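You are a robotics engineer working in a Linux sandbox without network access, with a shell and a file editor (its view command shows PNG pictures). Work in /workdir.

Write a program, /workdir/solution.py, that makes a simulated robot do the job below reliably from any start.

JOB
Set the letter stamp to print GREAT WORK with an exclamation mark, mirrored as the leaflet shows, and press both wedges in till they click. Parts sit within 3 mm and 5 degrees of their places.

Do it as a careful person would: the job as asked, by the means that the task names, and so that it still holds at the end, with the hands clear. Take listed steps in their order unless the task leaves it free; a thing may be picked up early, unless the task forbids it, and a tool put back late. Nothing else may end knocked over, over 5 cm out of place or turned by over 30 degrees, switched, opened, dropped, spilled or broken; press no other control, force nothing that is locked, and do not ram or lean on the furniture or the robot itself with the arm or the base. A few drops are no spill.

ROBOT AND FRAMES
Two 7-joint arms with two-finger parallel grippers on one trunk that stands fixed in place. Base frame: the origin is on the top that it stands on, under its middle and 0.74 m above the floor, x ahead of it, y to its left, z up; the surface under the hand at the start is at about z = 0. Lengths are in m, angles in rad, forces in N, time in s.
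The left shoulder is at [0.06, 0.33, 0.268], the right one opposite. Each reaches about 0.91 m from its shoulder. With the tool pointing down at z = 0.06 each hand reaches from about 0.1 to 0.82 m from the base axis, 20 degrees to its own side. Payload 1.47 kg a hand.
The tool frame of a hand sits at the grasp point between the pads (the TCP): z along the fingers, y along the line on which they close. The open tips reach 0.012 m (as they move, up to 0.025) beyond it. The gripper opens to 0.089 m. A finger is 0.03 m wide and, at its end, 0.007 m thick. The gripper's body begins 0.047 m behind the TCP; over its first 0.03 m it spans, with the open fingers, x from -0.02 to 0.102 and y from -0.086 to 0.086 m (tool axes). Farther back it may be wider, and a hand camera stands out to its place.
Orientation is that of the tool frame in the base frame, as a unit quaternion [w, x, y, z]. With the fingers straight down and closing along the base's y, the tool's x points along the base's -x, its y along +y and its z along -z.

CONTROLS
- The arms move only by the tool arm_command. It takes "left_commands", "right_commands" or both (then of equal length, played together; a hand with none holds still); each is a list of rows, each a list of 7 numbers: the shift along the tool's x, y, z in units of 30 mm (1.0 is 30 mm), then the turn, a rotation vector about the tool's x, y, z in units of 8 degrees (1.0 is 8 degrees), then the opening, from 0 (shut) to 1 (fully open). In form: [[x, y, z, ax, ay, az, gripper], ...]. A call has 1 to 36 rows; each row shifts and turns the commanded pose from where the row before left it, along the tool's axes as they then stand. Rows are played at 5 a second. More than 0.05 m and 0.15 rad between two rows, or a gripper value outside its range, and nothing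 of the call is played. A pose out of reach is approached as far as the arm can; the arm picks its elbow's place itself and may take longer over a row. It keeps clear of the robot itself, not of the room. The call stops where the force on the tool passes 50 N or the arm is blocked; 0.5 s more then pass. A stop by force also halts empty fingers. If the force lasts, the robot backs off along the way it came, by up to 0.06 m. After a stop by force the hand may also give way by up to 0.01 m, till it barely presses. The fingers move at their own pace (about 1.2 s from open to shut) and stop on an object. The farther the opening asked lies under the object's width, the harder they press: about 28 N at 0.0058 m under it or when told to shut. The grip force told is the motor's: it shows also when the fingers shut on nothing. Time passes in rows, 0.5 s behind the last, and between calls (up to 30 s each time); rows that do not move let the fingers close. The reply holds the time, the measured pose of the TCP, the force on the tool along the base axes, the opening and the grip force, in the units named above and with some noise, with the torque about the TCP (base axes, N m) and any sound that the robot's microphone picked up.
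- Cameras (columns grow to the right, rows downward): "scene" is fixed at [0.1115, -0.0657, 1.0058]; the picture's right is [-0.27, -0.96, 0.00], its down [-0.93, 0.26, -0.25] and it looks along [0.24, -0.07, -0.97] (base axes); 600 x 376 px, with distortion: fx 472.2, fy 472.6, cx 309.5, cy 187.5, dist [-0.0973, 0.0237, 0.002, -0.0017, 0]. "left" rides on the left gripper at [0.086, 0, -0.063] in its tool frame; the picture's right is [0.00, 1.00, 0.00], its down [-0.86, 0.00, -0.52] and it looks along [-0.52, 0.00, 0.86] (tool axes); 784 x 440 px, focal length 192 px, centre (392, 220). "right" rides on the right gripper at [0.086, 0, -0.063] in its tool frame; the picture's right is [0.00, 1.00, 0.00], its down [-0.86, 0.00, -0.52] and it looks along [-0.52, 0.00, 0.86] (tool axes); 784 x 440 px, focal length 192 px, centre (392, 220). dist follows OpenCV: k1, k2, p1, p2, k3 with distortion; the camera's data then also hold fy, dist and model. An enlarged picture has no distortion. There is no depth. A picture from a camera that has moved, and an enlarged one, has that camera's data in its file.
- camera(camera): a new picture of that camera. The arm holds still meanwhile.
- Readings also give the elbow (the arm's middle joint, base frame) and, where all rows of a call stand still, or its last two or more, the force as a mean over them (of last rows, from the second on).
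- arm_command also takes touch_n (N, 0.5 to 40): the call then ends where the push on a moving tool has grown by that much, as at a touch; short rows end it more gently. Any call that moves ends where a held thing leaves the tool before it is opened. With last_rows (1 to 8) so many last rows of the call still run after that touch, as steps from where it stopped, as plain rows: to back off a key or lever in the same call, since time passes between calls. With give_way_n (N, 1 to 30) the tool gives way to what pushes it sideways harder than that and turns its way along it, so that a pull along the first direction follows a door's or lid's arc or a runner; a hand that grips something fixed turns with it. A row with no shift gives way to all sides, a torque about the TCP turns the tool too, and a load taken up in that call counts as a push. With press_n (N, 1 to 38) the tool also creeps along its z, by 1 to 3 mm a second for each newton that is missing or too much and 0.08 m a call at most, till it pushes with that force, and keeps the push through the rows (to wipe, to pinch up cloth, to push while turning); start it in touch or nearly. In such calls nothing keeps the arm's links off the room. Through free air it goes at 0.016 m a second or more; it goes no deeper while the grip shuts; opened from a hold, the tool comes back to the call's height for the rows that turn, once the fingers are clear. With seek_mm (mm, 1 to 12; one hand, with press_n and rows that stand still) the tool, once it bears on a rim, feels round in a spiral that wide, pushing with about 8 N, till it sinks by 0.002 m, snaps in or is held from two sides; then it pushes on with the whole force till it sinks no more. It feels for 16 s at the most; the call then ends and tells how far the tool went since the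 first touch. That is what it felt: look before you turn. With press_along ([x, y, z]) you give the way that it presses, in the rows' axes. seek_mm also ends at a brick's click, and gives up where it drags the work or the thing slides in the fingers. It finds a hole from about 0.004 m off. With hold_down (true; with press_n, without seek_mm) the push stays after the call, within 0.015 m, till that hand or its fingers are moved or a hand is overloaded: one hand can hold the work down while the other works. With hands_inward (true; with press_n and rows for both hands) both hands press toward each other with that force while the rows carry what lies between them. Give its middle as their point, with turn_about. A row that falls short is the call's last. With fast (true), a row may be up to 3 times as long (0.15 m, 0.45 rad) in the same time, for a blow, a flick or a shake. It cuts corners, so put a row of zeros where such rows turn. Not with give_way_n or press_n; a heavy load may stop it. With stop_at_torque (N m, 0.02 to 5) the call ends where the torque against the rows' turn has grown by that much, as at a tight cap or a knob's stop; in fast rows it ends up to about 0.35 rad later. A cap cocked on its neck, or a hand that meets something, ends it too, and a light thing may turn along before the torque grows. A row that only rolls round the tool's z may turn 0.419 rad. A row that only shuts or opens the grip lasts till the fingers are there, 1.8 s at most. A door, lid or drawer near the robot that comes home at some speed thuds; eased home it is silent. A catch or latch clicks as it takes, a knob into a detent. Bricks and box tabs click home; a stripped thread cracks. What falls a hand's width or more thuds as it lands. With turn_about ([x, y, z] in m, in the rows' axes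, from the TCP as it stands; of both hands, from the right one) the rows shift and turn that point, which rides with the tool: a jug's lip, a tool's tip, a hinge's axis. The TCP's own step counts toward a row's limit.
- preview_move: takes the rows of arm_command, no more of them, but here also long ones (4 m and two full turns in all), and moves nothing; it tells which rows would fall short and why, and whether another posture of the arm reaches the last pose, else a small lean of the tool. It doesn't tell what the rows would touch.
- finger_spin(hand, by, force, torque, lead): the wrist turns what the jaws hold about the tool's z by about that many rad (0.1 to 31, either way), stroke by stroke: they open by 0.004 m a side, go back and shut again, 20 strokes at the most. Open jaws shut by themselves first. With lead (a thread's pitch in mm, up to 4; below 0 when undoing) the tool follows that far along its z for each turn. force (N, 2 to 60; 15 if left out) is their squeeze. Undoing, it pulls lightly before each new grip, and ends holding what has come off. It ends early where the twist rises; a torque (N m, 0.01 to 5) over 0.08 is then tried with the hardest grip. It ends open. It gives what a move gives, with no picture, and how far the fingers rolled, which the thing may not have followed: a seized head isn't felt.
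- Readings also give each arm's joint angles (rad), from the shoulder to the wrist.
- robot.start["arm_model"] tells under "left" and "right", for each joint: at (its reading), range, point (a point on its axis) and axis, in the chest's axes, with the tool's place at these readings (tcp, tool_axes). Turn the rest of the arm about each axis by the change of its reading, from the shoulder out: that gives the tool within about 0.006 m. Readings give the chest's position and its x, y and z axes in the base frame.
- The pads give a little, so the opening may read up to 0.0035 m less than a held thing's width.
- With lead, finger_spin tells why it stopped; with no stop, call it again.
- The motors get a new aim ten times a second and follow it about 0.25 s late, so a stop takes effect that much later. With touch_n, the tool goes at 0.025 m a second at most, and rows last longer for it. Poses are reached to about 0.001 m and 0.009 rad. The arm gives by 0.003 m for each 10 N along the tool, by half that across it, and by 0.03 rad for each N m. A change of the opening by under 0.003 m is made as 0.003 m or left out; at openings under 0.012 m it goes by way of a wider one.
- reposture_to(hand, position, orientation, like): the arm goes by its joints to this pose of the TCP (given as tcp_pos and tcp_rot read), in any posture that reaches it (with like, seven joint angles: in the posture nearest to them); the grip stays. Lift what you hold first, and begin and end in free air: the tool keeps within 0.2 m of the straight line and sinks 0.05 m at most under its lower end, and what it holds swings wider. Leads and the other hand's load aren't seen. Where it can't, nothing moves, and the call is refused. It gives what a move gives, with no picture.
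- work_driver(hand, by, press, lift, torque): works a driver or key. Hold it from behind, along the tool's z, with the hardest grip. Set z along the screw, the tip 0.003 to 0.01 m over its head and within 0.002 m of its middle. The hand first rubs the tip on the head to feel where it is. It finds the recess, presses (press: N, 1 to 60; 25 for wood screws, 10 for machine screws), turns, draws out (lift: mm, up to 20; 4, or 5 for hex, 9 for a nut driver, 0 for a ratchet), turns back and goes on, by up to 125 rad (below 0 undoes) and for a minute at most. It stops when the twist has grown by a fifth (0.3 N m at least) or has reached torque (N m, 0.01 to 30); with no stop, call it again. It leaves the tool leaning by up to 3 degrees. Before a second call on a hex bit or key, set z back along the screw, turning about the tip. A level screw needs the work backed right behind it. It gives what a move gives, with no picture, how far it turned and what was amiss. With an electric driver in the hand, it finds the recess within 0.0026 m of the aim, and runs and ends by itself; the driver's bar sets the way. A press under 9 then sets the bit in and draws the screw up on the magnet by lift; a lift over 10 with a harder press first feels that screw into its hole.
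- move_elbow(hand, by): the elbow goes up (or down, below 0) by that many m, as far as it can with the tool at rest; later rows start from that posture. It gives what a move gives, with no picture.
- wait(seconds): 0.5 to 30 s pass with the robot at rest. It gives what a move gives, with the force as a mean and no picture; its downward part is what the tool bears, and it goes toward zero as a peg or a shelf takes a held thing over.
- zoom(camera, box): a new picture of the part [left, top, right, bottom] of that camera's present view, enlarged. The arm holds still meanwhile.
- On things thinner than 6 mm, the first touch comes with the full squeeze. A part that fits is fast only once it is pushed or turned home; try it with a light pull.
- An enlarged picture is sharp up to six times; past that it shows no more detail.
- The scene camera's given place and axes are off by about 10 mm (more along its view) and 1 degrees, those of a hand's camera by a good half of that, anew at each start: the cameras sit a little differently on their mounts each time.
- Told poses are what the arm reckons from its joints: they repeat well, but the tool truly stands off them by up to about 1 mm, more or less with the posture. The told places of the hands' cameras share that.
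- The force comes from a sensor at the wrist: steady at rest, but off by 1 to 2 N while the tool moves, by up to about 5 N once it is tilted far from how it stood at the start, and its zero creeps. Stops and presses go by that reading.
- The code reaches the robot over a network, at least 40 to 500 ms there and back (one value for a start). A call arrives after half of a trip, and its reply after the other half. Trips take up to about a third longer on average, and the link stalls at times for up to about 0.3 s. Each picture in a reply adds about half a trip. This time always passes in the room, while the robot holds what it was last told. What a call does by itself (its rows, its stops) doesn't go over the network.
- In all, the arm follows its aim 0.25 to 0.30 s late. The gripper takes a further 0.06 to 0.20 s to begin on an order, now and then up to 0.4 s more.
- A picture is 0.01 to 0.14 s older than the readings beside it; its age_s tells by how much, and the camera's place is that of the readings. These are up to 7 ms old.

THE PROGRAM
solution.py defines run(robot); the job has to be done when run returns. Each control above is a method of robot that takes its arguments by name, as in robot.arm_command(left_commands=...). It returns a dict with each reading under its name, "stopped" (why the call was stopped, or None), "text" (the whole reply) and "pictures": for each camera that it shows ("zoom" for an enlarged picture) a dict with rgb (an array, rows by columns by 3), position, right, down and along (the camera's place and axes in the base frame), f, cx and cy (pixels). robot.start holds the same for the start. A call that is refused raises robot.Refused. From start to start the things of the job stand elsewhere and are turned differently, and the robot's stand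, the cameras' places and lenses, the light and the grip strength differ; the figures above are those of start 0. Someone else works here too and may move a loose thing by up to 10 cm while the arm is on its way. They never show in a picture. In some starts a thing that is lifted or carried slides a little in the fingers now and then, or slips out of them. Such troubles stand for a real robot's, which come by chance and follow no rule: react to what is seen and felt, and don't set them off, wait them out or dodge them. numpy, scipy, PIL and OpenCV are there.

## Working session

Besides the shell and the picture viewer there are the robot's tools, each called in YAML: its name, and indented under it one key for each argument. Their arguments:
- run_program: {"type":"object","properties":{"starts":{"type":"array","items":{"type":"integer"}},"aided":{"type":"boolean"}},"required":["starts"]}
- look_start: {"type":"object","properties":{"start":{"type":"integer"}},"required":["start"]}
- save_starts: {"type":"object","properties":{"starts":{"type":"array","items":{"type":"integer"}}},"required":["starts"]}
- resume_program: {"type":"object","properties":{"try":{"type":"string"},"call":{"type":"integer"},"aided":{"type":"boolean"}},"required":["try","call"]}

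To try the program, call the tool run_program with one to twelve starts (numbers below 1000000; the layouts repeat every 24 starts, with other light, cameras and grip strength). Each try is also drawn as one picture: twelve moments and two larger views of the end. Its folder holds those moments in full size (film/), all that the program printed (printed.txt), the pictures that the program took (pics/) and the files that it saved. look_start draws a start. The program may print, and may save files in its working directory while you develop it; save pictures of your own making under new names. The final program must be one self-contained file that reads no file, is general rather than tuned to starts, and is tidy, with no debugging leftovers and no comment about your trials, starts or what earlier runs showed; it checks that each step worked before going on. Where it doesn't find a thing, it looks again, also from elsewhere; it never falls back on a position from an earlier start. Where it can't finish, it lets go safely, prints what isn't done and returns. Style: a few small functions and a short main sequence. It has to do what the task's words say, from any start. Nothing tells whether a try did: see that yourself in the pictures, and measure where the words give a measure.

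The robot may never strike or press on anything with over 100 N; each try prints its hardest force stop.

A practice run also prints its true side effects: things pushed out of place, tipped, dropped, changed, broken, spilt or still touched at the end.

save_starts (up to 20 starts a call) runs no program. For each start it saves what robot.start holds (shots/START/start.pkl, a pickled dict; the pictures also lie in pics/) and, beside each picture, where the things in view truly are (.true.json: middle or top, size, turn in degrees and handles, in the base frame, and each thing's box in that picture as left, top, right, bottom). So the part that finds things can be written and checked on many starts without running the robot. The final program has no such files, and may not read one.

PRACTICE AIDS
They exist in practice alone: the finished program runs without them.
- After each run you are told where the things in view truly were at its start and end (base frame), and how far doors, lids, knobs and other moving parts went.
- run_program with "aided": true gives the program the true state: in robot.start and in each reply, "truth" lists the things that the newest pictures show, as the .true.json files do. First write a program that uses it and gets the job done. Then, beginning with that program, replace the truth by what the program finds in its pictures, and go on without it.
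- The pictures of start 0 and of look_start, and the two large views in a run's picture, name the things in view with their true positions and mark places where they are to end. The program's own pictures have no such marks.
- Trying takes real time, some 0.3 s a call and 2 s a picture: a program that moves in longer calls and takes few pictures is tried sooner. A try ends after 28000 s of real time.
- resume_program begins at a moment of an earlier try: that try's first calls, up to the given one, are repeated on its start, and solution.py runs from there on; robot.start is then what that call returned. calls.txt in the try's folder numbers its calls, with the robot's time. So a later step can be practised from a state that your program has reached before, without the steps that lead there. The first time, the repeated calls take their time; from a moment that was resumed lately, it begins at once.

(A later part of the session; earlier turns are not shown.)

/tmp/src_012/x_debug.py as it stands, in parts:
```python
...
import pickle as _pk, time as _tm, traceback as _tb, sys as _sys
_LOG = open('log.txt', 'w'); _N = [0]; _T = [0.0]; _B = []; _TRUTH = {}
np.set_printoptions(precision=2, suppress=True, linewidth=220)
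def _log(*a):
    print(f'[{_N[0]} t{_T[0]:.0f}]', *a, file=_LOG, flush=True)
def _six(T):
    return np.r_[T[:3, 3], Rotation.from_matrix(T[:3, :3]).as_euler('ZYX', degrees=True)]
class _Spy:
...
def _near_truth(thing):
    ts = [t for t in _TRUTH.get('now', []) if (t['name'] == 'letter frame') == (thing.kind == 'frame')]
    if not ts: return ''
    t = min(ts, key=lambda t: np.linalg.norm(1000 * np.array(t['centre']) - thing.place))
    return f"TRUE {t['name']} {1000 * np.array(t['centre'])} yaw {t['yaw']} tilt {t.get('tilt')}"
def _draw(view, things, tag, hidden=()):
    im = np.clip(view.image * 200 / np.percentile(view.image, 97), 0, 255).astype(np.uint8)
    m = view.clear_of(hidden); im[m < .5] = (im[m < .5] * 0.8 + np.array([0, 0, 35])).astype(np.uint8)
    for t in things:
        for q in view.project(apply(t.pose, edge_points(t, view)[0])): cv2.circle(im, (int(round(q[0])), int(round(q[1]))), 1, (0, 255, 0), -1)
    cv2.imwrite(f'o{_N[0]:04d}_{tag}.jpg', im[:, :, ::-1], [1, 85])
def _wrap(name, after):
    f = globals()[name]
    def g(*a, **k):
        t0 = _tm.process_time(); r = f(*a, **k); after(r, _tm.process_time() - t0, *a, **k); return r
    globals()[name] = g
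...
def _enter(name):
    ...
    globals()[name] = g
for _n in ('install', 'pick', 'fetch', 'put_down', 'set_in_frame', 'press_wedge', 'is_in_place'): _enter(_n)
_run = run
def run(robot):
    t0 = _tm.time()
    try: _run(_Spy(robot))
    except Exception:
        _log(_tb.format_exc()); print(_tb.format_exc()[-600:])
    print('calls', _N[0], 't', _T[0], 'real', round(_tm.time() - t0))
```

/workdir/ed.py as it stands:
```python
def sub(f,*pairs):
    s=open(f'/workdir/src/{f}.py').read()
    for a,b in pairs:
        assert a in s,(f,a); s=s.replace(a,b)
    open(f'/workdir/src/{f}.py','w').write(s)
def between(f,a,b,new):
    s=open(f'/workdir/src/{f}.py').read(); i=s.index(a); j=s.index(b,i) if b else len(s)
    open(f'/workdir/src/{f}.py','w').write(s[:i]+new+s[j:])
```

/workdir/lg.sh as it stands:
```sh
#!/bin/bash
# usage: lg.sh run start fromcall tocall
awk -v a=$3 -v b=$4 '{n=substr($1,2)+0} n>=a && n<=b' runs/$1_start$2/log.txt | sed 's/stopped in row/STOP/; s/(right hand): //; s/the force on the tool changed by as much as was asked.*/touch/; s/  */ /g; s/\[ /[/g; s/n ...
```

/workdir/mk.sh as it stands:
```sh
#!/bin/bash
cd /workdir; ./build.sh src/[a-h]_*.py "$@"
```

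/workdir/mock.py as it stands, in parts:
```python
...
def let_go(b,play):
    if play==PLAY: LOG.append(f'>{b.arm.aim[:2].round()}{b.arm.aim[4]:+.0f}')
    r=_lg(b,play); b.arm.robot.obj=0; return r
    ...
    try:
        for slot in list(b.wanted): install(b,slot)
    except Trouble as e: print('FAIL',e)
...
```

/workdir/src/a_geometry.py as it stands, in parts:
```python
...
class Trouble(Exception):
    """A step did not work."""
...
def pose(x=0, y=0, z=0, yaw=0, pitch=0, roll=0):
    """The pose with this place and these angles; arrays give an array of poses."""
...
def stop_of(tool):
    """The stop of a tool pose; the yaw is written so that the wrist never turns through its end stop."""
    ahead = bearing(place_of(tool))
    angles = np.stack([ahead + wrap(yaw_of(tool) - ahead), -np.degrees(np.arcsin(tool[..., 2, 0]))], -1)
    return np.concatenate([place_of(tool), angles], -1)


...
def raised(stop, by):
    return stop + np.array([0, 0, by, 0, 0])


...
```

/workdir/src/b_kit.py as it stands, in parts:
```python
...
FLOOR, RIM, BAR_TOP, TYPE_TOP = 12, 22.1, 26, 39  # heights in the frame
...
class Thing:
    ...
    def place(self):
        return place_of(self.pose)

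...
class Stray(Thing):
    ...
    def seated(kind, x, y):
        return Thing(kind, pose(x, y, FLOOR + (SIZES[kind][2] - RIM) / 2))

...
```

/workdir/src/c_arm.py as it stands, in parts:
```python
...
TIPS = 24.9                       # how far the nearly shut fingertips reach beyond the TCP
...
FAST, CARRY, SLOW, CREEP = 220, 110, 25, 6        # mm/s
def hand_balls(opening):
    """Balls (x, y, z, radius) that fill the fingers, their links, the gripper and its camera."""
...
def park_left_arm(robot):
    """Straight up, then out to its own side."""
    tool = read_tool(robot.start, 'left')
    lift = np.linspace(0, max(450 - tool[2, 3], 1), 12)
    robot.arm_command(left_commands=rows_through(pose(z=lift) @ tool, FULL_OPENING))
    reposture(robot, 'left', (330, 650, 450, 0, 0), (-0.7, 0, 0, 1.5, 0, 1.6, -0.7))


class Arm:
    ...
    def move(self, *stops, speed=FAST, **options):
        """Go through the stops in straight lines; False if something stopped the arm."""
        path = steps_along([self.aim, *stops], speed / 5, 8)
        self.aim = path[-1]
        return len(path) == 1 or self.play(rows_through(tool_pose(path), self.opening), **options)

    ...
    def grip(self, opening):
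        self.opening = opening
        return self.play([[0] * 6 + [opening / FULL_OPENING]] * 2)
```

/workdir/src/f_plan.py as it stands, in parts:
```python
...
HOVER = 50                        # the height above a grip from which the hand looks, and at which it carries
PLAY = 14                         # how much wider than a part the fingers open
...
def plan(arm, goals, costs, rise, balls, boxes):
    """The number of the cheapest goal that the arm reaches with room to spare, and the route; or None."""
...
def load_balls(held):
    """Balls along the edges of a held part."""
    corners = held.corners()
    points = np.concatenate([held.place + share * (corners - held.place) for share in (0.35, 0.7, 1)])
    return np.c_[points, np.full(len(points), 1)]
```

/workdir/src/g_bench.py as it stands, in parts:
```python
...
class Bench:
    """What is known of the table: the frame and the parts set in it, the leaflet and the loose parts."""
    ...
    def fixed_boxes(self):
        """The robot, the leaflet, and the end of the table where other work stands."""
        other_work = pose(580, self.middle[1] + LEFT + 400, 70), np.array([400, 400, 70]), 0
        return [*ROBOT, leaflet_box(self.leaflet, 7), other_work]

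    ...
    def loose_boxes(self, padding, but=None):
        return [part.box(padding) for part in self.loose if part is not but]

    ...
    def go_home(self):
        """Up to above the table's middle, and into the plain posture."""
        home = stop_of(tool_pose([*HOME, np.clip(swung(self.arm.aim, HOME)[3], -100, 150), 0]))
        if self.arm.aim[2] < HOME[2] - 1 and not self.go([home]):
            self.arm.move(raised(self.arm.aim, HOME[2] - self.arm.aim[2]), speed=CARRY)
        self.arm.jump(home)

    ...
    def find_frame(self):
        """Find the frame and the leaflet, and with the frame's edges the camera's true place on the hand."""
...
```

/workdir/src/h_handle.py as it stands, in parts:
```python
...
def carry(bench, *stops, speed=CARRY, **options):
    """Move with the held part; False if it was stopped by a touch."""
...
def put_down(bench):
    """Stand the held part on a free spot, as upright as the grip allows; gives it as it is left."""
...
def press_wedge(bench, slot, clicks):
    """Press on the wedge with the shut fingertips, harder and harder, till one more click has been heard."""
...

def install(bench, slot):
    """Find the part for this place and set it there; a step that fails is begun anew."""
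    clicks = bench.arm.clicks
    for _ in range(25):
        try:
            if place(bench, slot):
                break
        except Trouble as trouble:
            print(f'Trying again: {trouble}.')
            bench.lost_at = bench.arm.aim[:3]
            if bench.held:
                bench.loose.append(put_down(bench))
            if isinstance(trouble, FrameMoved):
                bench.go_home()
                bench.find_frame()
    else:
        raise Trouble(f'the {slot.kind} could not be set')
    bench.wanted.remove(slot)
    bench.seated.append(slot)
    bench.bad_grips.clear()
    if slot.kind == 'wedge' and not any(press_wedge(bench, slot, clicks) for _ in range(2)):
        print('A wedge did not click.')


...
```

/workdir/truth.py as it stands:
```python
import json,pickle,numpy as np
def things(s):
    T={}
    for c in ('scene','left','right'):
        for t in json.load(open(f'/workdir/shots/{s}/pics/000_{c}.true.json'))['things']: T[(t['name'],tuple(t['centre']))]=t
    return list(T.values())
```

```bash
cd /workdir && python3 - <<'E'
from ed import *
between('h_handle','def install(bench, slot):','',
'''def set_aside(bench):
    """Free the hand: on a free spot if it gets to one, else on whatever lies below it."""
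    try:
        bench.loose.append(put_down(bench))
    except Trouble:
        if bench.held:
            bench.arm.move(raised(bench.arm.aim, TIPS - bench.arm.aim[2]), speed=SLOW, touch_n=4)
            let_go(bench, PLAY)


def install(bench, slot):
    """Find the part for this place and set it there; a step that fails is begun anew."""
    for _ in range(25):
        try:
            if place(bench, slot):
                bench.seated.append(slot)
                bench.bad_grips.clear()
                return
        except Trouble as trouble:
            print(f'Trying again: {trouble}.')
            bench.lost_at = bench.arm.aim[:3]
            if bench.held:
                set_aside(bench)
            if isinstance(trouble, FrameMoved):
                bench.go_home()
                bench.find_frame()
    raise Trouble(f'the {slot.kind} could not be set')


def run(robot):
    bench = Bench(robot)
    try:
        park_left_arm(robot)
        bench.arm.move(raised(bench.arm.aim, max(360 - bench.arm.aim[2], 0)))
        bench.find_frame()
        while bench.wanted:
            slot, clicks = bench.wanted[0], bench.arm.clicks
            install(bench, slot)
            if slot.kind == 'wedge' and not any(press_wedge(bench, slot, clicks) for _ in range(3)):
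                print('Not done: a wedge is in its place but did not click.')
            bench.wanted.remove(slot)
    except (Trouble, robot.Refused) as trouble:
        print(f'Stopped: {trouble}. Not set: {", ".join(slot.kind for slot in bench.wanted)}.')
        if bench.held:
            set_aside(bench)
    bench.go_home()
''')
sub('x_debug',("for _n in ('install', 'pick', 'fetch', 'put_down', 'set_in_frame', 'press_wedge', 'is_in_place'): _enter(_n)",
'''for _n in ('install', 'pick', 'fetch', 'take', 'put_down', 'set_in_frame', 'press_wedge', 'is_in_place'): _enter(_n)
def _fallen(r, dt, views, *a, **k):
    _log('FALLEN', '%.1fs' % dt, len(views), r and (type(r).__name__, r.kind, _six(r.pose), getattr(r, 'top', '')), _near_truth(r) if r else '')
    for i, v in enumerate(views): _draw(v, [r] if r else [], f'fallen{i}')
    b = _B[0]
    _pk.dump(dict(views=[dict(image=v.image.astype(np.uint8), camera=v.camera, told=v.told, tool=v.tool, focal=v.focal, centre=v.centre, hand=v.hand) for v in views], args=a, frame=b.frame.pose, seated=len(b.seated), truth=_TRUTH.get('now')), open(f'fallen{_N[0]:04d}.pkl', 'wb'))
_wrap('fallen_block', _fallen); _wrap('fallen_bar', _fallen)
_wrap('stray_middle', lambda r, dt, views, near, *a: _log('stray_middle', near, '->', r))'''),
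("    try: _run(_Spy(robot))","    _SEED[0] = int(robot.start['pictures']['scene']['rgb'].sum())\n    try: _run(_Spy(robot))"),
("_B = [];","_B = []; _SEED = [0];"))
open('src/x_drop.py','w').write('''

# ---- development only: let a part fall over the frame
_DROPPED = set(); _sif = set_in_frame
def set_in_frame(bench, slot):
    n = len(bench.seated); rng = np.random.default_rng(_SEED[0] + n)
    if n not in _DROPPED and rng.random() < (0.8 if n == 0 else 0.35):
        _DROPPED.add(n); arm = bench.arm
        off = pose(rng.uniform(-95, 95), rng.uniform(-55, 55), rng.uniform(0, 15), rng.uniform(-40, 40))
        goals = [stop_of(bench.frame.pose @ off @ pose(z=slot.place[2], yaw=t) @ inv(bench.held.pose)) for t in (0, 180)]
        choice = plan(arm, goals, 0, HOVER - FLOOR, np.r_[hand_balls(arm.width), load_balls(bench.held)], [*bench.fixed_boxes(), *bench.loose_boxes(1.5)])
        if choice is not None:
            carry(bench, *choice[1][:-1])
            _log('DROP', slot.kind, _six(off))
            arm.grip(arm.width + 8); arm.grip(0)
            if arm.width < 5:
                bench.held = None
                _log('TROUBLE drop')
                raise Trouble('test drop of ' + slot.kind)
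    _sif(bench, slot)
''')
E
sed -i "s/for slot in list(b.wanted): install(b,slot)/for slot in list(b.wanted): install(b,slot); b.wanted.remove(slot)/" mock.py; python3 mock.py 0; ./mk.sh src/x_debug.py src/x_drop.py
```

```text
0 missing [] bar-0 G-0 R+0 E+0 A-0 T-0 W+12 >[ 423. -224.]+12 W+0 O-0 R+22 >[ 425. -220.]+22 R+0 K-0 !-0 wedge+22 >[ 408. -309.]-68 wedge-0 wedge+22 >[309. 114.]-68 wedge+0 bad 0 t 484 cpu 8
1471 solution.py
```

run_program:
  starts: [0,1,2]
  aided: true

```text
start 0: the program ran to its end; ended at 2278 s after 1858 calls; force stops 0; side effects: none; picture: runs/013_start0/film.png
truly, at the start (base frame, m): line bar middle [0.452, 0.019, 0.007], turned 84.0 degrees; letter g block middle [0.476, -0.198, 0.014], turned -30.0 degrees; letter r block middle [0.128, -0.094, 0.014], turned -123.0 degrees; letter e block middle [0.278, -0.25, 0.014], turned -177.0 degrees; letter a block middle [0.411, -0.203, 0.014], turned 104.0 degrees; letter t block middle [0.245, 0.053, 0.014], turned -126.0 degrees; letter w block middle [0.192, -0.191, 0.014], turned -43.0 degrees; letter o block middle [0.229, -0.068, 0.014], turned -94.0 degrees; letter r block middle [0.212, -0.31, 0.014], turned 27.0 degrees; letter k block middle [0.402, -0.421, 0.014], turned 172.0 degrees; exclamation mark block middle [0.23, -0.014, 0.014], turned -63.0 degrees; locking wedge middle [0.35, 0.204, 0.007], turned 139.0 degrees; locking wedge middle [0.396, -0.34, 0.007], turned -130.0 degrees; letter stamp leaflet middle [0.614, -0.145, 0.133], turned -88.0 degrees; letter frame middle [0.335, -0.11, 0.012], turned -90.0 degrees; wooden grip middle [0.445, 0.305, 0.048], turned -90.0 degrees
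truly, at the end (base frame, m): line bar middle [0.335, -0.11, 0.019], turned 90.0 degrees; letter g block middle [0.356, -0.161, 0.026], turned -90.0 degrees; letter r block middle [0.356, -0.138, 0.026], turned -90.0 degrees; letter e block middle [0.356, -0.118, 0.026], turned -90.0 degrees; letter a block middle [0.356, -0.096, 0.026], turned -90.0 degrees; letter t block middle [0.356, -0.072, 0.026], turned -91.0 degrees; letter w block middle [0.314, -0.158, 0.026], turned -90.0 degrees; letter o block middle [0.314, -0.133, 0.026], turned -90.0 degrees; letter r block middle [0.314, -0.111, 0.026], turned -90.0 degrees; letter k block middle [0.315, -0.089, 0.026], turned -90.0 degrees; exclamation mark block middle [0.314, -0.069, 0.026], turned -90.0 degrees; locking wedge middle [0.314, -0.054, 0.024], turned 90.0 degrees; locking wedge middle [0.356, -0.054, 0.024], turned -90.0 degrees; letter frame middle [0.335, -0.11, 0.012], turned -90.0 degrees; letter stamp leaflet middle [0.614, -0.145, 0.133], turned -88.0 degrees; roller frame middle [0.34, 0.53, 0.068], turned -90.0 degrees
Trying again: test drop of bar.
Trying again: the bar is out of reach.
Trying again: the bar is out of reach.
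Trying again: the bar is out of reach.
Trying again: the bar lies on another side than expected.
Trying again: the bar slipped out.
Trying again: the bar lies otherwise than expected.
Trying again: the bar lies otherwise than expected.
Trying again: test drop of E.
Trying again: test drop of A.
Trying again: test drop of T.
Trying again: test drop of R.
Trying again: test drop of !.
Trying again: test drop of wedge.
Trying again: test drop of wedge.
calls 1858 t 2277.6 real 7136

start 1: the program ran to its end; ended at 436 s after 218 calls; force stops 23, the hardest at 66 N; side effects: none; picture: runs/013_start1/film.png
truly, at the start (base frame, m): line bar middle [0.434, -0.102, 0.007], turned 94.0 degrees; letter g block middle [0.37, -0.199, 0.014], turned 157.0 degrees; letter r block middle [0.193, -0.102, 0.014], turned -59.0 degrees; letter e block middle [0.399, -0.324, 0.014], turned 130.0 degrees; letter a block middle [0.298, -0.006, 0.014], turned -172.0 degrees; letter t block middle [0.184, -0.156, 0.014], turned -159.0 degrees; letter w block middle [0.129, 0.042, 0.014], turned -173.0 degrees; letter o block middle [0.276, 0.051, 0.014], turned 45.0 degrees; letter r block middle [0.463, -0.41, 0.014], turned -162.0 degrees; letter k block middle [0.305, -0.335, 0.014], turned -48.0 degrees; exclamation mark block middle [0.375, -0.017, 0.014], turned -57.0 degrees; locking wedge middle [0.049, 0.064, 0.007], turned -90.0 degrees; locking wedge middle [0.114, -0.163, 0.007], turned -111.0 degrees; letter stamp leaflet middle [0.561, -0.155, 0.133], turned -90.0 degrees; letter frame middle [0.285, -0.16, 0.012], turned -90.0 degrees; wooden grip middle [0.395, 0.255, 0.048], turned -90.0 degrees
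truly, at the end (base frame, m): line bar middle [0.278, -0.171, 0.031], turned -51.0 degrees; letter g block middle [0.37, -0.199, 0.014], turned 157.0 degrees; letter r block middle [0.193, -0.102, 0.014], turned -59.0 degrees; letter e block middle [0.399, -0.324, 0.014], turned 130.0 degrees; letter a block middle [0.298, -0.006, 0.014], turned -172.0 degrees; letter t block middle [0.184, -0.156, 0.014], turned -159.0 degrees; letter w block middle [0.129, 0.042, 0.014], turned -173.0 degrees; letter o block middle [0.276, 0.051, 0.014], turned 45.0 degrees; letter r block middle [0.463, -0.41, 0.014], turned -162.0 degrees; letter k block middle [0.305, -0.335, 0.014], turned -48.0 degrees; exclamation mark block middle [0.375, -0.017, 0.014], turned -57.0 degrees; locking wedge middle [0.049, 0.064, 0.007], turned -90.0 degrees; locking wedge middle [0.114, -0.163, 0.007], turned -111.0 degrees; letter frame middle [0.285, -0.16, 0.012], turned -90.0 degrees; letter stamp leaflet middle [0.561, -0.155, 0.133], turned -90.0 degrees; red picture wheel middle [0.29, 0.655, 0.006], turned -90.0 degrees
Trying again: test drop of bar.
Trying again: the way to the bar was blocked.
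Trying again: the way to the bar was blocked.
Trying again: the way to the bar was blocked.
Trying again: the way to the bar was blocked.
Trying again: the way to the bar was blocked.
Trying again: the way to the bar was blocked.
Trying again: the way to the bar was blocked.
Trying again: the way to the bar was blocked.
Trying again: the way to the bar was blocked.
Trying again: the way to the bar was blocked.
Trying again: the way to the bar was blocked.
Trying again: the way to the bar was blocked.
Trying again: the bar is out of reach.
Trying again: the way to the bar was blocked.
Trying again: the way to the bar was blocked.
Trying again: the way to the bar was blocked.
Trying again: the way to the bar was blocked.
Trying again: the way to the bar was blocked.
Trying again: the way to the bar was blocked.
Trying again: the way to the bar was blocked.
Trying again: the way to the bar was blocked.
Trying again: the way to the bar was blocked.
Trying again: the way to the bar was blocked.
Trying again: the way to the bar was blocked.
Stopped: the bar could not be set. Not set: bar, G, R, E, A, T, W, O, R, K, !, wedge, wedge.
calls 218 t 435.9 real 977

start 2: the program ran to its end; ended at 579 s after 306 calls; force stops 0; side effects: none; picture: runs/013_start2/film.png
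truly, at the start (base frame, m): line bar middle [0.416, 0.081, 0.007], turned 57.0 degrees; letter g block middle [0.272, -0.377, 0.014], turned -154.0 degrees; letter r block middle [0.241, -0.198, 0.014], turned 31.0 degrees; letter e block middle [0.337, -0.324, 0.014], turned -48.0 degrees; letter a block middle [0.235, -0.309, 0.014], turned 140.0 degrees; letter t block middle [0.285, 0.067, 0.014], turned -72.0 degrees; letter w block middle [0.21, 0.09, 0.014], turned -66.0 degrees; letter o block middle [0.2, 0.15, 0.014], turned -49.0 degrees; letter r block middle [0.12, -0.22, 0.014], turned 141.0 degrees; letter k block middle [0.234, -0.057, 0.014], turned -113.0 degrees; exclamation mark block middle [0.284, -0.259, 0.014], turned -88.0 degrees; locking wedge middle [0.244, -0.147, 0.007], turned -66.0 degrees; locking wedge middle [0.15, -0.123, 0.007], turned 10.0 degrees; letter frame middle [0.335, -0.11, 0.012], turned -90.0 degrees; letter stamp leaflet middle [0.609, -0.11, 0.133], turned -90.0 degrees; wooden grip middle [0.445, 0.305, 0.048], turned -90.0 degrees
truly, at the end (base frame, m): line bar middle [0.344, -0.17, 0.031], turned -128.0 degrees; letter g block middle [0.272, -0.377, 0.014], turned -154.0 degrees; letter r block middle [0.241, -0.198, 0.014], turned 31.0 degrees; letter e block middle [0.337, -0.324, 0.014], turned -48.0 degrees; letter a block middle [0.235, -0.309, 0.014], turned 140.0 degrees; letter t block middle [0.285, 0.067, 0.014], turned -72.0 degrees; letter w block middle [0.21, 0.09, 0.014], turned -66.0 degrees; letter o block middle [0.2, 0.15, 0.014], turned -49.0 degrees; letter r block middle [0.12, -0.22, 0.014], turned 141.0 degrees; letter k block middle [0.234, -0.057, 0.014], turned -113.0 degrees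; exclamation mark block middle [0.284, -0.259, 0.014], turned -88.0 degrees; locking wedge middle [0.244, -0.147, 0.007], turned -66.0 degrees; locking wedge middle [0.15, -0.123, 0.007], turned 10.0 degrees; letter frame middle [0.335, -0.11, 0.012], turned -90.0 degrees; letter stamp leaflet middle [0.609, -0.11, 0.133], turned -90.0 degrees; roller frame middle [0.34, 0.53, 0.068], turned -90.0 degrees
Trying again: test drop of bar.
Trying again: the bar is out of reach.
Trying again: the bar is out of reach.
Trying again: the bar is out of reach.
Trying again: the bar is out of reach.
Trying again: the bar is out of reach.
Trying again: the bar is out of reach.
Trying again: the bar is out of reach.
Trying again: the bar is out of reach.
Trying again: the bar is out of reach.
Trying again: the bar is out of reach.
Trying again: the bar is out of reach.
Trying again: the bar is out of reach.
Trying again: the bar is out of reach.
Trying again: the bar is out of reach.
Trying again: the bar is out of reach.
Trying again: the bar is out of reach.
Trying again: the bar is out of reach.
Trying again: the bar is out of reach.
Trying again: the bar is out of reach.
Trying again: the bar is out of reach.
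Trying again: the bar is out of reach.
Trying again: the bar is out of reach.
Trying again: the bar is out of reach.
Trying again: the bar is out of reach.
Stopped: the bar could not be set. Not set: bar, G, R, E, A, T, W, O, R, K, !, wedge, wedge.
calls 306 t 579.4 real 1444
```

```bash
cd /workdir; for s in 1 2; do echo == $s; grep -n -E "DROP|FALLEN|TROUBLE|oblong|>> |STOP|stopped|plan " runs/013_start$s/log.txt | sed 's/  */ /g' | cut -c1-230 | sed -n 1,44p; done
```

```text
== 1
6:[7 t14] oblong frame [ 288. -162. 11.05 -90. 0. 0. ] 0.072
8:[8 t14] plan 24 0.2s [ 287.84 -179.56 119.64 -90. -0. ] [ 257.8 -185.51]
10:[11 t24] plan 24 0.1s [ 305.46 -162.18 119.47 0. -0. ] [ 293.71 -173.77]
12:[14 t27] plan 24 0.1s [ 288.23 -144.55 119.44 90. -0. ] [ 299.71 -156.31]
14:[17 t30] plan 24 0.1s [ 270.9 -158.75 119.5 170. -0. ] [ 282.45 -149.28]
16:[20 t34] plan 1 0.0s [ 320. -150. 280. 150. -0.] [ 287.26 -155.83]
19:[22 t39] >> install bar
59:[63 t89] oblong bar [ 432.85 -102.64 6.9 -86. 0. 0. ] 0.082
61:[64 t95] >> pick bar
62:[65 t95] plan 2 0.1s [ 432.85 -102.64 27.9 -86. -0. ] [ 357.62 -134.21]
66:[67 t97] >> take bar
71:[72 t103] plan 2 0.1s [ 279.66 -170.21 42.95 128.38 -0.24] [ 383.02 -125.12]
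73:[73 t109] DROP bar [10.3 -5.64 3.63 38.09 0. 0. ]
76:[75 t111] TROUBLE drop
77:[76 t111] plan 1 0.0s [ 320. -150. 280. 127.04 -0. ] [ 293.1 -163.47]
85:[86 t129] oblong bar [ 676. -442. 6.9 -90. 0. 0. ] 0.059
87:[87 t134] >> pick bar
88:[88 t134] plan 2 0.1s [ 676. -442. 27.9 -90. -0. ] [ 345. -150.]
89:[89 t138] arm_ 17 [ 633.8 -447.1 102.7 -91.62 -0. ] w29.7 F [-3.8 0.9 2.4] M [-0.07 -0.27 0.06] stopped in row 17 (right hand): the force on the tool passed its limit at 50 N (the readings are from after the stop); the commande
90:[89 t138] TROUBLE in pick the way to the bar was blocked
91:[90 t138] plan 1 0.1s [ 320. -150. 280. -45.39 -0. ] [ 345. -447.1]
94:[92 t143] >> pick bar
95:[92 t143] plan 1 0.0s None 
96:[92 t143] >> fetch bar
97:[92 t143] >> pick bar
98:[93 t143] plan 17 0.2s [ 676. -453.18 29.47 -90. 12. ] [ 345. -150.]
99:[94 t147] arm_ 17 [ 634.1 -456.6 102.9 -91.6 12. ] w29.3 F [-2.6 -0.3 0.8] M [-0.01 -0.09 -0.02] stopped in row 17 (right hand): the force on the tool passed its limit at 50 N (the readings are from after the stop); the command
100:[94 t147] TROUBLE in pick the way to the bar was blocked
101:[94 t147] TROUBLE in fetch the way to the bar was blocked
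102:[95 t147] plan 1 0.1s [ 320. -150. 280. -44.47 -0. ] [ 345. -456.6]
105:[97 t152] >> pick bar
106:[97 t152] plan 1 0.0s None 
107:[97 t152] >> fetch bar
108:[97 t152] >> pick bar
109:[98 t152] plan 15 0.1s [ 676. -457.33 30.71 90. -22. ] [ 345. -150.]
110:[99 t159] arm_ 26 [ 635.2 -459.8 102.9 88.78 -22.19] w28.8 F [-1. -0.9 1.1] M [ 0. -0.05 -0.07] stopped in row 26 (right hand): the force on the tool passed its limit at 50 N (the readings are from after the stop); the command
111:[99 t159] TROUBLE in pick the way to the bar was blocked
112:[99 t159] TROUBLE in fetch the way to the bar was blocked
113:[100 t159] plan 1 0.1s [ 320. -150. 280. 136.19 0. ] [ 345. -459.8]
116:[102 t165] >> pick bar
117:[102 t165] plan 1 0.0s None 
118:[102 t165] >> fetch bar
119:[102 t165] >> pick bar
120:[103 t165] plan 13 0.1s [ 676. -450.28 31. 90. -35. ] [ 345. -150.]
== 2
6:[7 t16] oblong frame [ 340. -122. 11.05 -90. 0. 0. ] 0.080
8:[8 t16] plan 24 0.2s [ 340.24 -139.56 119.8 -90. -0. ] [ 275.2 -172.72]
10:[11 t27] plan 24 0.1s [ 357.44 -121.68 119.79 0. -0. ] [ 345.97 -133.6 ]
12:[14 t30] plan 24 0.1s [ 339.74 -104.48 119.75 90. -0. ] [ 351.54 -115.95]
14:[17 t34] plan 24 0.1s [ 322.82 -119.12 119.72 170. -0. ] [ 334.1 -109.36]
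16:[20 t37] plan 1 0.0s [ 320. -150. 280. 150. -0.] [ 321.88 -129.41]
19:[22 t43] >> install bar
47:[51 t81] oblong bar [ 417.4 81.9 6.9 -124. 0. 0. ] 0.113
49:[52 t87] >> pick bar
50:[53 t87] plan 2 0.1s [417.4 81.9 27.9 56. -0. ] [352.47 -72.7 ]
54:[55 t91] >> take bar
59:[60 t98] plan 2 0.1s [ 346.89 -169.79 50.03 -128.3 -0.15] [392.83 -2.17]
61:[61 t103] DROP bar [ 60.48 11.98 10.91 -38.46 0. 0. ]
64:[63 t106] TROUBLE drop
65:[64 t106] plan 1 0.0s [ 320. -150. 280. -100. -0.] [ 337.93 -163.19]
73:[74 t123] oblong bar [ 343.6 -173.13 6.9 -130. 0. 0. ] 0.062
75:[75 t129] >> pick bar
76:[75 t129] plan 2 0.0s None 
77:[75 t129] >> fetch bar
78:[75 t129] >> pick bar
79:[75 t129] plan 18 0.0s None 
80:[75 t129] plan 216 0.0s None 
81:[75 t129] TROUBLE in fetch the bar is out of reach
88:[84 t143] oblong bar [ 343.6 -173.13 6.9 -130. 0. 0. ] 0.058
90:[85 t149] >> pick bar
91:[85 t149] plan 2 0.0s None 
92:[85 t149] >> fetch bar
93:[85 t149] >> pick bar
94:[85 t149] plan 18 0.0s None 
95:[85 t149] plan 216 0.0s None 
96:[85 t149] TROUBLE in fetch the bar is out of reach
103:[94 t163] oblong bar [ 342.34 -172.27 6.9 -132. 0. 0. ] 0.062
105:[95 t168] >> pick bar
106:[95 t168] plan 2 0.0s None 
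107:[95 t168] >> fetch bar
108:[95 t168] >> pick bar
109:[95 t168] plan 18 0.0s None 
110:[95 t168] plan 216 0.0s None 
111:[95 t168] TROUBLE in fetch the bar is out of reach
118:[104 t182] oblong bar [ 342.34 -172.27 6.9 -132. 0. 0. ] 0.061
120:[105 t188] >> pick bar
121:[105 t188] plan 2 0.0s None 
122:[105 t188] >> fetch bar
123:[105 t188] >> pick bar
```

View /workdir/runs/013_start1/film.png

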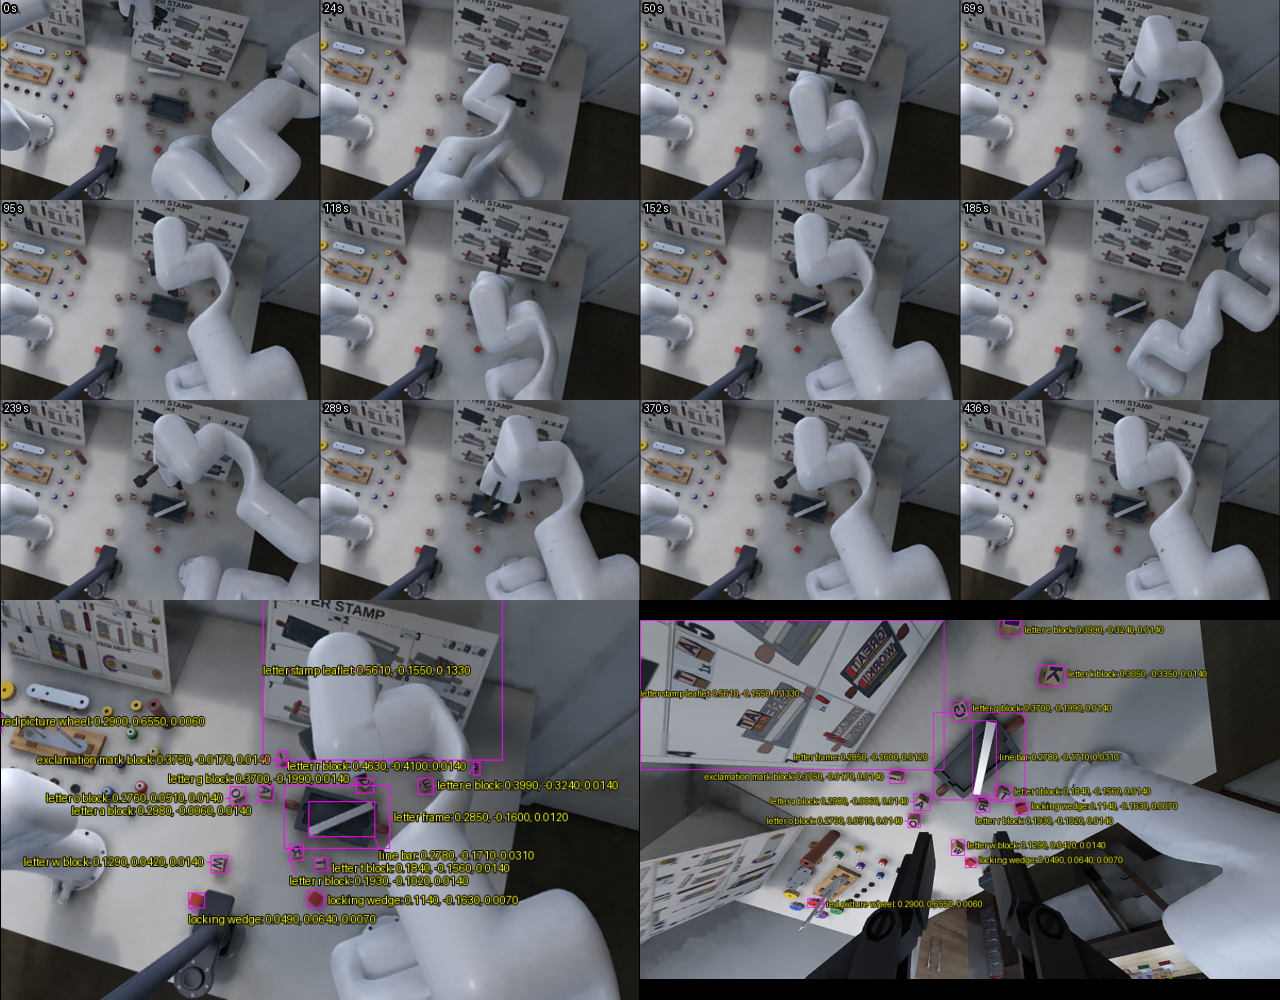

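```bash
cd /workdir && grep -E "DROP|FALLEN|TROUBLE|oblong|>> (install|take|fetch|put)|stopped|stray_m" runs/013_start0/log.txt | sed 's/  */ /g; s/\[ /[/g; s/array//g; s/stopped in row/STOP/; s/(right hand).*//; s/np.float64//' | grep -v "arm_.*touch_n" | cut -c1-200 | sed -n 1,150p
```

```text
[7 t14] oblong frame [332. -120. 11.05 -90. 0. 0. ] 0.081
[22 t43] >> install bar
[51 t86] oblong bar [451.4 18.4 6.9 -96. 0. 0. ] 0.094
[55 t95] >> take bar
[61 t105] DROP bar [2.85 -30.41 7.69 -11.65 0. 0. ]
[63 t108] TROUBLE drop
[74 t126] oblong bar [20. 272. 6.9 -180. 0. 0. ] 0.040
[79 t132] >> fetch bar
[259 t132] TROUBLE in fetch the bar is out of reach
[268 t184] oblong bar [310.58 -66.27 6.9 -114. 0. 0. ] 0.040
[269 t191] >> fetch bar
[269 t191] TROUBLE in fetch the bar is out of reach
[278 t206] oblong bar [24. 256. 6.9 -180. 0. 0. ] 0.042
[283 t212] >> fetch bar
[488 t212] TROUBLE in fetch the bar is out of reach
[497 t269] oblong bar [284.33 -44.34 6.9 -146. 0. 0. ] 0.039
[509 t286] oblong bar [321.25 -137.96 18.9 -106. 0. 0. ] 0.053
[509 t286] oblong bar [323.86 -121.23 18.9 -108. 0. 0. ] 0.074
[509 t286] oblong bar [327.05 -117.43 18.9 -104. 0. 0. ] 0.075
[509 t286] oblong bar [338.39 -102.04 18.9 -102. 0. 0. ] 0.061
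[509 t286] FALLEN 5.1s 4 ('Stray', 'bar', ([328.4 , -117.03, 25.16, -104.36, -5.14, 91.71]), (32.06362324410076)) TRUE line bar [329. -117. 27.] yaw 76.0 tilt 89
[512 t295] >> fetch bar
[514 t299] >> take bar
[518 t305] >> put_down
[535 t333] oblong bar [450. -92. 6.9 -90. 0. 0. ] 0.078
[539 t340] >> take bar
[543 t347] TROUBLE in pick the bar lies on another side than expected
[543 t347] >> put_down
[553 t361] >> fetch bar
[556 t367] >> take bar
[560 t374] arm_ 3 [449.1 -72.1 80.7 89.9 22.27] w0.0 F [-0.2 -0.1 -0.2] M [0. -0.05 0.01] STOP 3 
[561 t375] TROUBLE in take the bar slipped out
[561 t375] TROUBLE in pick the bar slipped out
[561 t375] TROUBLE in fetch the bar slipped out
[572 t393] oblong bar [448. -92. 6.9 -90. 0. 0. ] 0.084
[576 t401] TROUBLE in pick the bar lies otherwise than expected
[582 t407] TROUBLE in pick the bar lies otherwise than expected
[585 t412] >> fetch bar
[588 t418] >> take bar
[592 t424] >> put_down
[602 t441] >> fetch bar
[605 t445] >> take bar
[609 t454] >> put_down
[622 t474] >> take bar
[635 t495] >> install G
[641 t506] >> take G
[658 t530] >> install R
[664 t539] >> take R
[682 t570] >> install E
[688 t582] >> take E
[694 t593] DROP E [-56.81 9.83 8.09 34.9 0. 0. ]
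[696 t596] TROUBLE drop
[757 t677] stray_middle [348.17 -58.82 20. ] -> [358.14 -76.32 30.73]
[757 t677] FALLEN 0.2s 4 ('Stray', 'E', ([358.14, -76.32, 12.5 , 0. , 0. , 0. ]), (38.73497628203329)) TRUE letter e block [359. -78. 35.] yaw -76.0 tilt 105
[760 t681] >> fetch E
[762 t684] >> take E
[766 t690] >> put_down
[834 t778] stray_middle [450.04 -88.2 20. ] -> [450.95 -88.41 11.6 ]
[834 t778] FALLEN 2.9s 4 ('Thing', 'E', ([451.08, -87.9 , 9.2 , 178.55, -90. , 0. ]), '') TRUE letter e block [452. -88. 10.] yaw 0.0 tilt 90
[837 t786] >> fetch E
[840 t789] >> take E
[844 t797] >> put_down
[853 t811] >> fetch E
[856 t817] >> take E
[860 t824] >> put_down
[873 t846] >> take E
[890 t872] >> install A
[896 t882] >> take A
[902 t892] DROP A [-14. -46.28 9.38 12.08 0. 0. ]
[904 t895] TROUBLE drop
[965 t972] stray_middle [288.98 -100.17 20. ] -> [212.15 -110.75 14.71]
[965 t972] FALLEN 2.8s 4 ('Stray', 'A', ([212.15, -110.75, 12.5 , 0. , 0. , 0. ]), (22.70668310474136)) TRUE letter a block [211. -111. 12.] yaw 171.0 tilt 90
[968 t979] >> fetch A
[970 t987] >> take A
[974 t994] >> put_down
[1042 t1082] stray_middle [179.5 31.95 20. ] -> [179.7 31.91 13.86]
[1042 t1082] FALLEN 2.7s 4 ('Thing', 'A', ([179.91, 32.54, 11.7 , 179.76, 0. , -90. ]), '') TRUE letter a block [180. 32. 12.] yaw -179.0 tilt 90
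[1045 t1089] >> fetch A
[1048 t1096] >> take A
[1052 t1104] >> put_down
[1067 t1129] >> take A
[1084 t1153] >> install T
[1090 t1162] >> take T
[1097 t1178] DROP T [-90.13 -13.52 11.27 17.81 0. 0. ]
[1099 t1182] TROUBLE drop
[1162 t1264] stray_middle [319.54 -13.59 20. ] -> [259.45 -40.26 13.15]
[1162 t1264] FALLEN 2.6s 4 ('Stray', 'T', ([259.45, -40.26, 12.5 , 0. , 0. , 0. ]), (21.145201971207946)) TRUE letter t block [259. -38. 12.] yaw 6.0 tilt 90
[1165 t1270] >> fetch T
[1167 t1273] >> take T
[1171 t1279] >> put_down
[1238 t1368] stray_middle [270.05 32.46 20. ] -> [268.44 30.77 13.62]
[1238 t1368] FALLEN 3.2s 4 ('Thing', 'T', ([268.91, 30.87, 11.7 , -0.25, 0. , -90. ]), '') TRUE letter t block [269. 32. 12.] yaw 0.0 tilt 90
[1241 t1375] >> fetch T
[1244 t1378] >> take T
[1248 t1386] >> put_down
[1261 t1407] >> take T
[1278 t1434] >> install W
[1281 t1437] >> fetch W
[1284 t1443] >> take W
[1288 t1450] >> put_down
[1301 t1470] >> take W
[1316 t1491] >> install O
[1322 t1497] >> take O
[1339 t1520] >> install R
[1342 t1523] >> fetch R
[1345 t1528] >> take R
[1349 t1535] >> put_down
[1361 t1552] >> take R
[1367 t1561] DROP R [35.42 9.85 3.73 -38.22 0. 0. ]
[1369 t1565] TROUBLE drop
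[1427 t1638] stray_middle [340.81 -149.56 20. ] -> [335.4 -141.41 35.76]
[1427 t1638] FALLEN 0.1s 4 ('Stray', 'R', ([335.4 , -141.41, 12.5 , 0. , 0. , 0. ]), (43.75991649269311)) TRUE letter r block [356. -138. 26.] yaw -90.0 tilt 0
[1430 t1642] >> fetch R
[1432 t1646] >> take R
[1436 t1652] >> put_down
[1453 t1678] >> take R
[1468 t1702] >> install K
[1474 t1709] >> take K
[1489 t1731] >> install !
[1495 t1740] >> take !
[1501 t1752] DROP ! [-63.91 50.06 6.22 -22.62 0. 0. ]
[1503 t1755] TROUBLE drop
[1564 t1838] stray_middle [381.63 -54.42 20. ] -> None
[1564 t1838] FALLEN 0.1s 4 None 
[1576 t1859] stray_middle [335.13 -109.92 20. ] -> [420.59 -181.4 10.61]
[1576 t1859] FALLEN 2.8s 4 ('Stray', '!', ([420.59, -181.4 , 12.5 , 0. , 0. , 0. ]), (18.60832252886337)) TRUE exclamation mark block [422. -183. 8.] yaw 96.0 tilt 90
[1579 t1865] >> fetch !
[1581 t1868] >> take !
[1585 t1874] >> put_down
[1654 t1966] stray_middle [450.16 -178.24 20. ] -> [451.58 -177.46 10.2 ]
[1654 t1966] FALLEN 3.1s 4 ('Thing', '!', ([451.57, -176.88, 7.2 , -70.13, 90. , 0. ]), '') TRUE exclamation mark block [452. -179. 8.] yaw 111.0 tilt 90
[1657 t1973] >> fetch !
[1660 t1980] >> take !
[1664 t1988] >> put_down
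[1677 t2006] >> take !
[1694 t2029] >> install wedge
[1697 t2033] >> fetch wedge
[1700 t2038] >> take wedge
[1704 t2045] >> put_down
[1717 t2065] >> take wedge
[1723 t2075] DROP wedge [-83.62 -47.32 5.94 -35.39 0. 0. ]
[1725 t2079] TROUBLE drop
[1732 t2087] >> fetch wedge
[1735 t2091] >> take wedge
[1739 t2098] >> put_down
[1752 t2120] >> take wedge
[1773 t2149] TEXT "ght_joint angles: [0.679, 0.122, 0.094, 2.449, -0.042, 0.579, 2.379]\nright_elbow: [0.1248, -0.2709, 0.553]\nright joints allow a turn about the tool's z of: [0.698, -6.109]\nchest 
[1774 t2151] >> install wedge
[1777 t2154] >> fetch wedge
[1780 t2158] >> take wedge
```

```bash
cd /workdir && ./lg.sh 013 0 697 757 | grep -E "recognise|repo" | cut -c1-110 | head -70; grep -h "oblong bar" runs/012_*/log.txt runs/011_*/log.txt | awk '{print $NF}' | sort -n | tr '\n' ' '
```

```text
[699 t601] repo 0 {'hand': 'right'} [320. -150.2 279.3 116.4 0.19] w0.0 F [-0.1 0. -0.1] M [-0.02 -0.05 0. ] 
[700 t604] repo 0 {'hand': 'right'} [305.7 -180.5 303.8 0.03 -28.24] w0.0 F [0. -0.1 0. ] M [0.01 -0.02 0.01] 
[702 t604] recognise [477.39 -478.06 15. ] None 
[703 t604] recognise [206.14 -480.19 15. ] None 
[704 t604] recognise [431.36 -477.92 15. ] None 
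[705 t604] recognise [340.94 -481.13 15. ] None 
[706 t604] recognise [377.41 -479.34 15. ] None 
[707 t604] recognise [287.93 -480. 15. ] None 
[708 t604] recognise [252.94 -479.2 15. ] None 
[709 t617] repo 0 {'hand': 'right'} [243. -188.6 304.4 170.22 -22. ] w0.0 F [-0.3 0.4 -0.2] M [-0.06 -0.05 0.0
[711 t617] recognise [50.81 -481.63 15. ] None 
[712 t617] recognise [319.31 -479.79 15. ] None 
[713 t617] recognise [266.79 -480.02 15. ] None 
[714 t617] recognise [103.63 -479.68 15. ] None 
[715 t617] recognise [178.06 -479.77 15. ] None 
[716 t617] recognise [144.26 -480.37 15. ] None 
[717 t617] recognise [129.14 -479.29 15. ] None 
[718 t617] recognise [236.66 -481.26 15. ] None 
[719 t629] repo 0 {'hand': 'right'} [320. -48.7 305. 90.07 -25.07] w0.0 F [-0.3 0. 0.1] M [-0.01 -0.07 -0.02] 
[721 t629] recognise [-58.34 191.96 15. ] None 
[722 t629] recognise [-59.59 88.28 15. ] None 
[723 t629] recognise [-58.95 115.11 15. ] None 
[724 t629] recognise [-58.42 161.02 15. ] None 
[725 t629] recognise [-57.71 236.76 15. ] None 
[726 t640] repo 0 {'hand': 'right'} [329.8 -301.7 305.2 -90.21 -25. ] w0.0 F [-0.2 0.2 0. ] M [-0.02 -0.05 0.0
[728 t640] recognise [438.66 -486.31 15. ] None 
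[729 t640] recognise [-15.16 -484.15 15. ] None 
[730 t640] recognise [-59.24 -446.19 15. ] None 
[731 t640] recognise [23.22 -485.16 15. ] None 
[732 t640] recognise [202.78 -484.7 15. ] None 
[733 t640] recognise [231.72 -484.63 15. ] None 
[734 t640] recognise [166.89 -484.79 15. ] None 
[735 t640] recognise [84.65 -485. 15. ] None 
[736 t640] recognise [112.37 -483.83 15. ] None 
[737 t640] recognise [338.15 -484.36 15. ] None 
[738 t640] recognise [460.64 -485.15 15. ] None 
[739 t640] recognise [134.53 -485.98 15. ] None 
[740 t640] recognise [61.47 -485.06 15. ] None 
[741 t640] recognise [261.78 -483.45 15. ] None 
[742 t640] recognise [376.31 -484.26 15. ] None 
[743 t640] recognise [-58.28 -473.16 15. ] None 
[744 t640] recognise [408.7 -483.07 15. ] None 
[745 t640] recognise [290.71 -483.37 15. ] None 
0.062 0.074 0.082 0.084 0.085 0.086 0.088 0.092 0.093 0.093 0.095 0.110 0.117 
```

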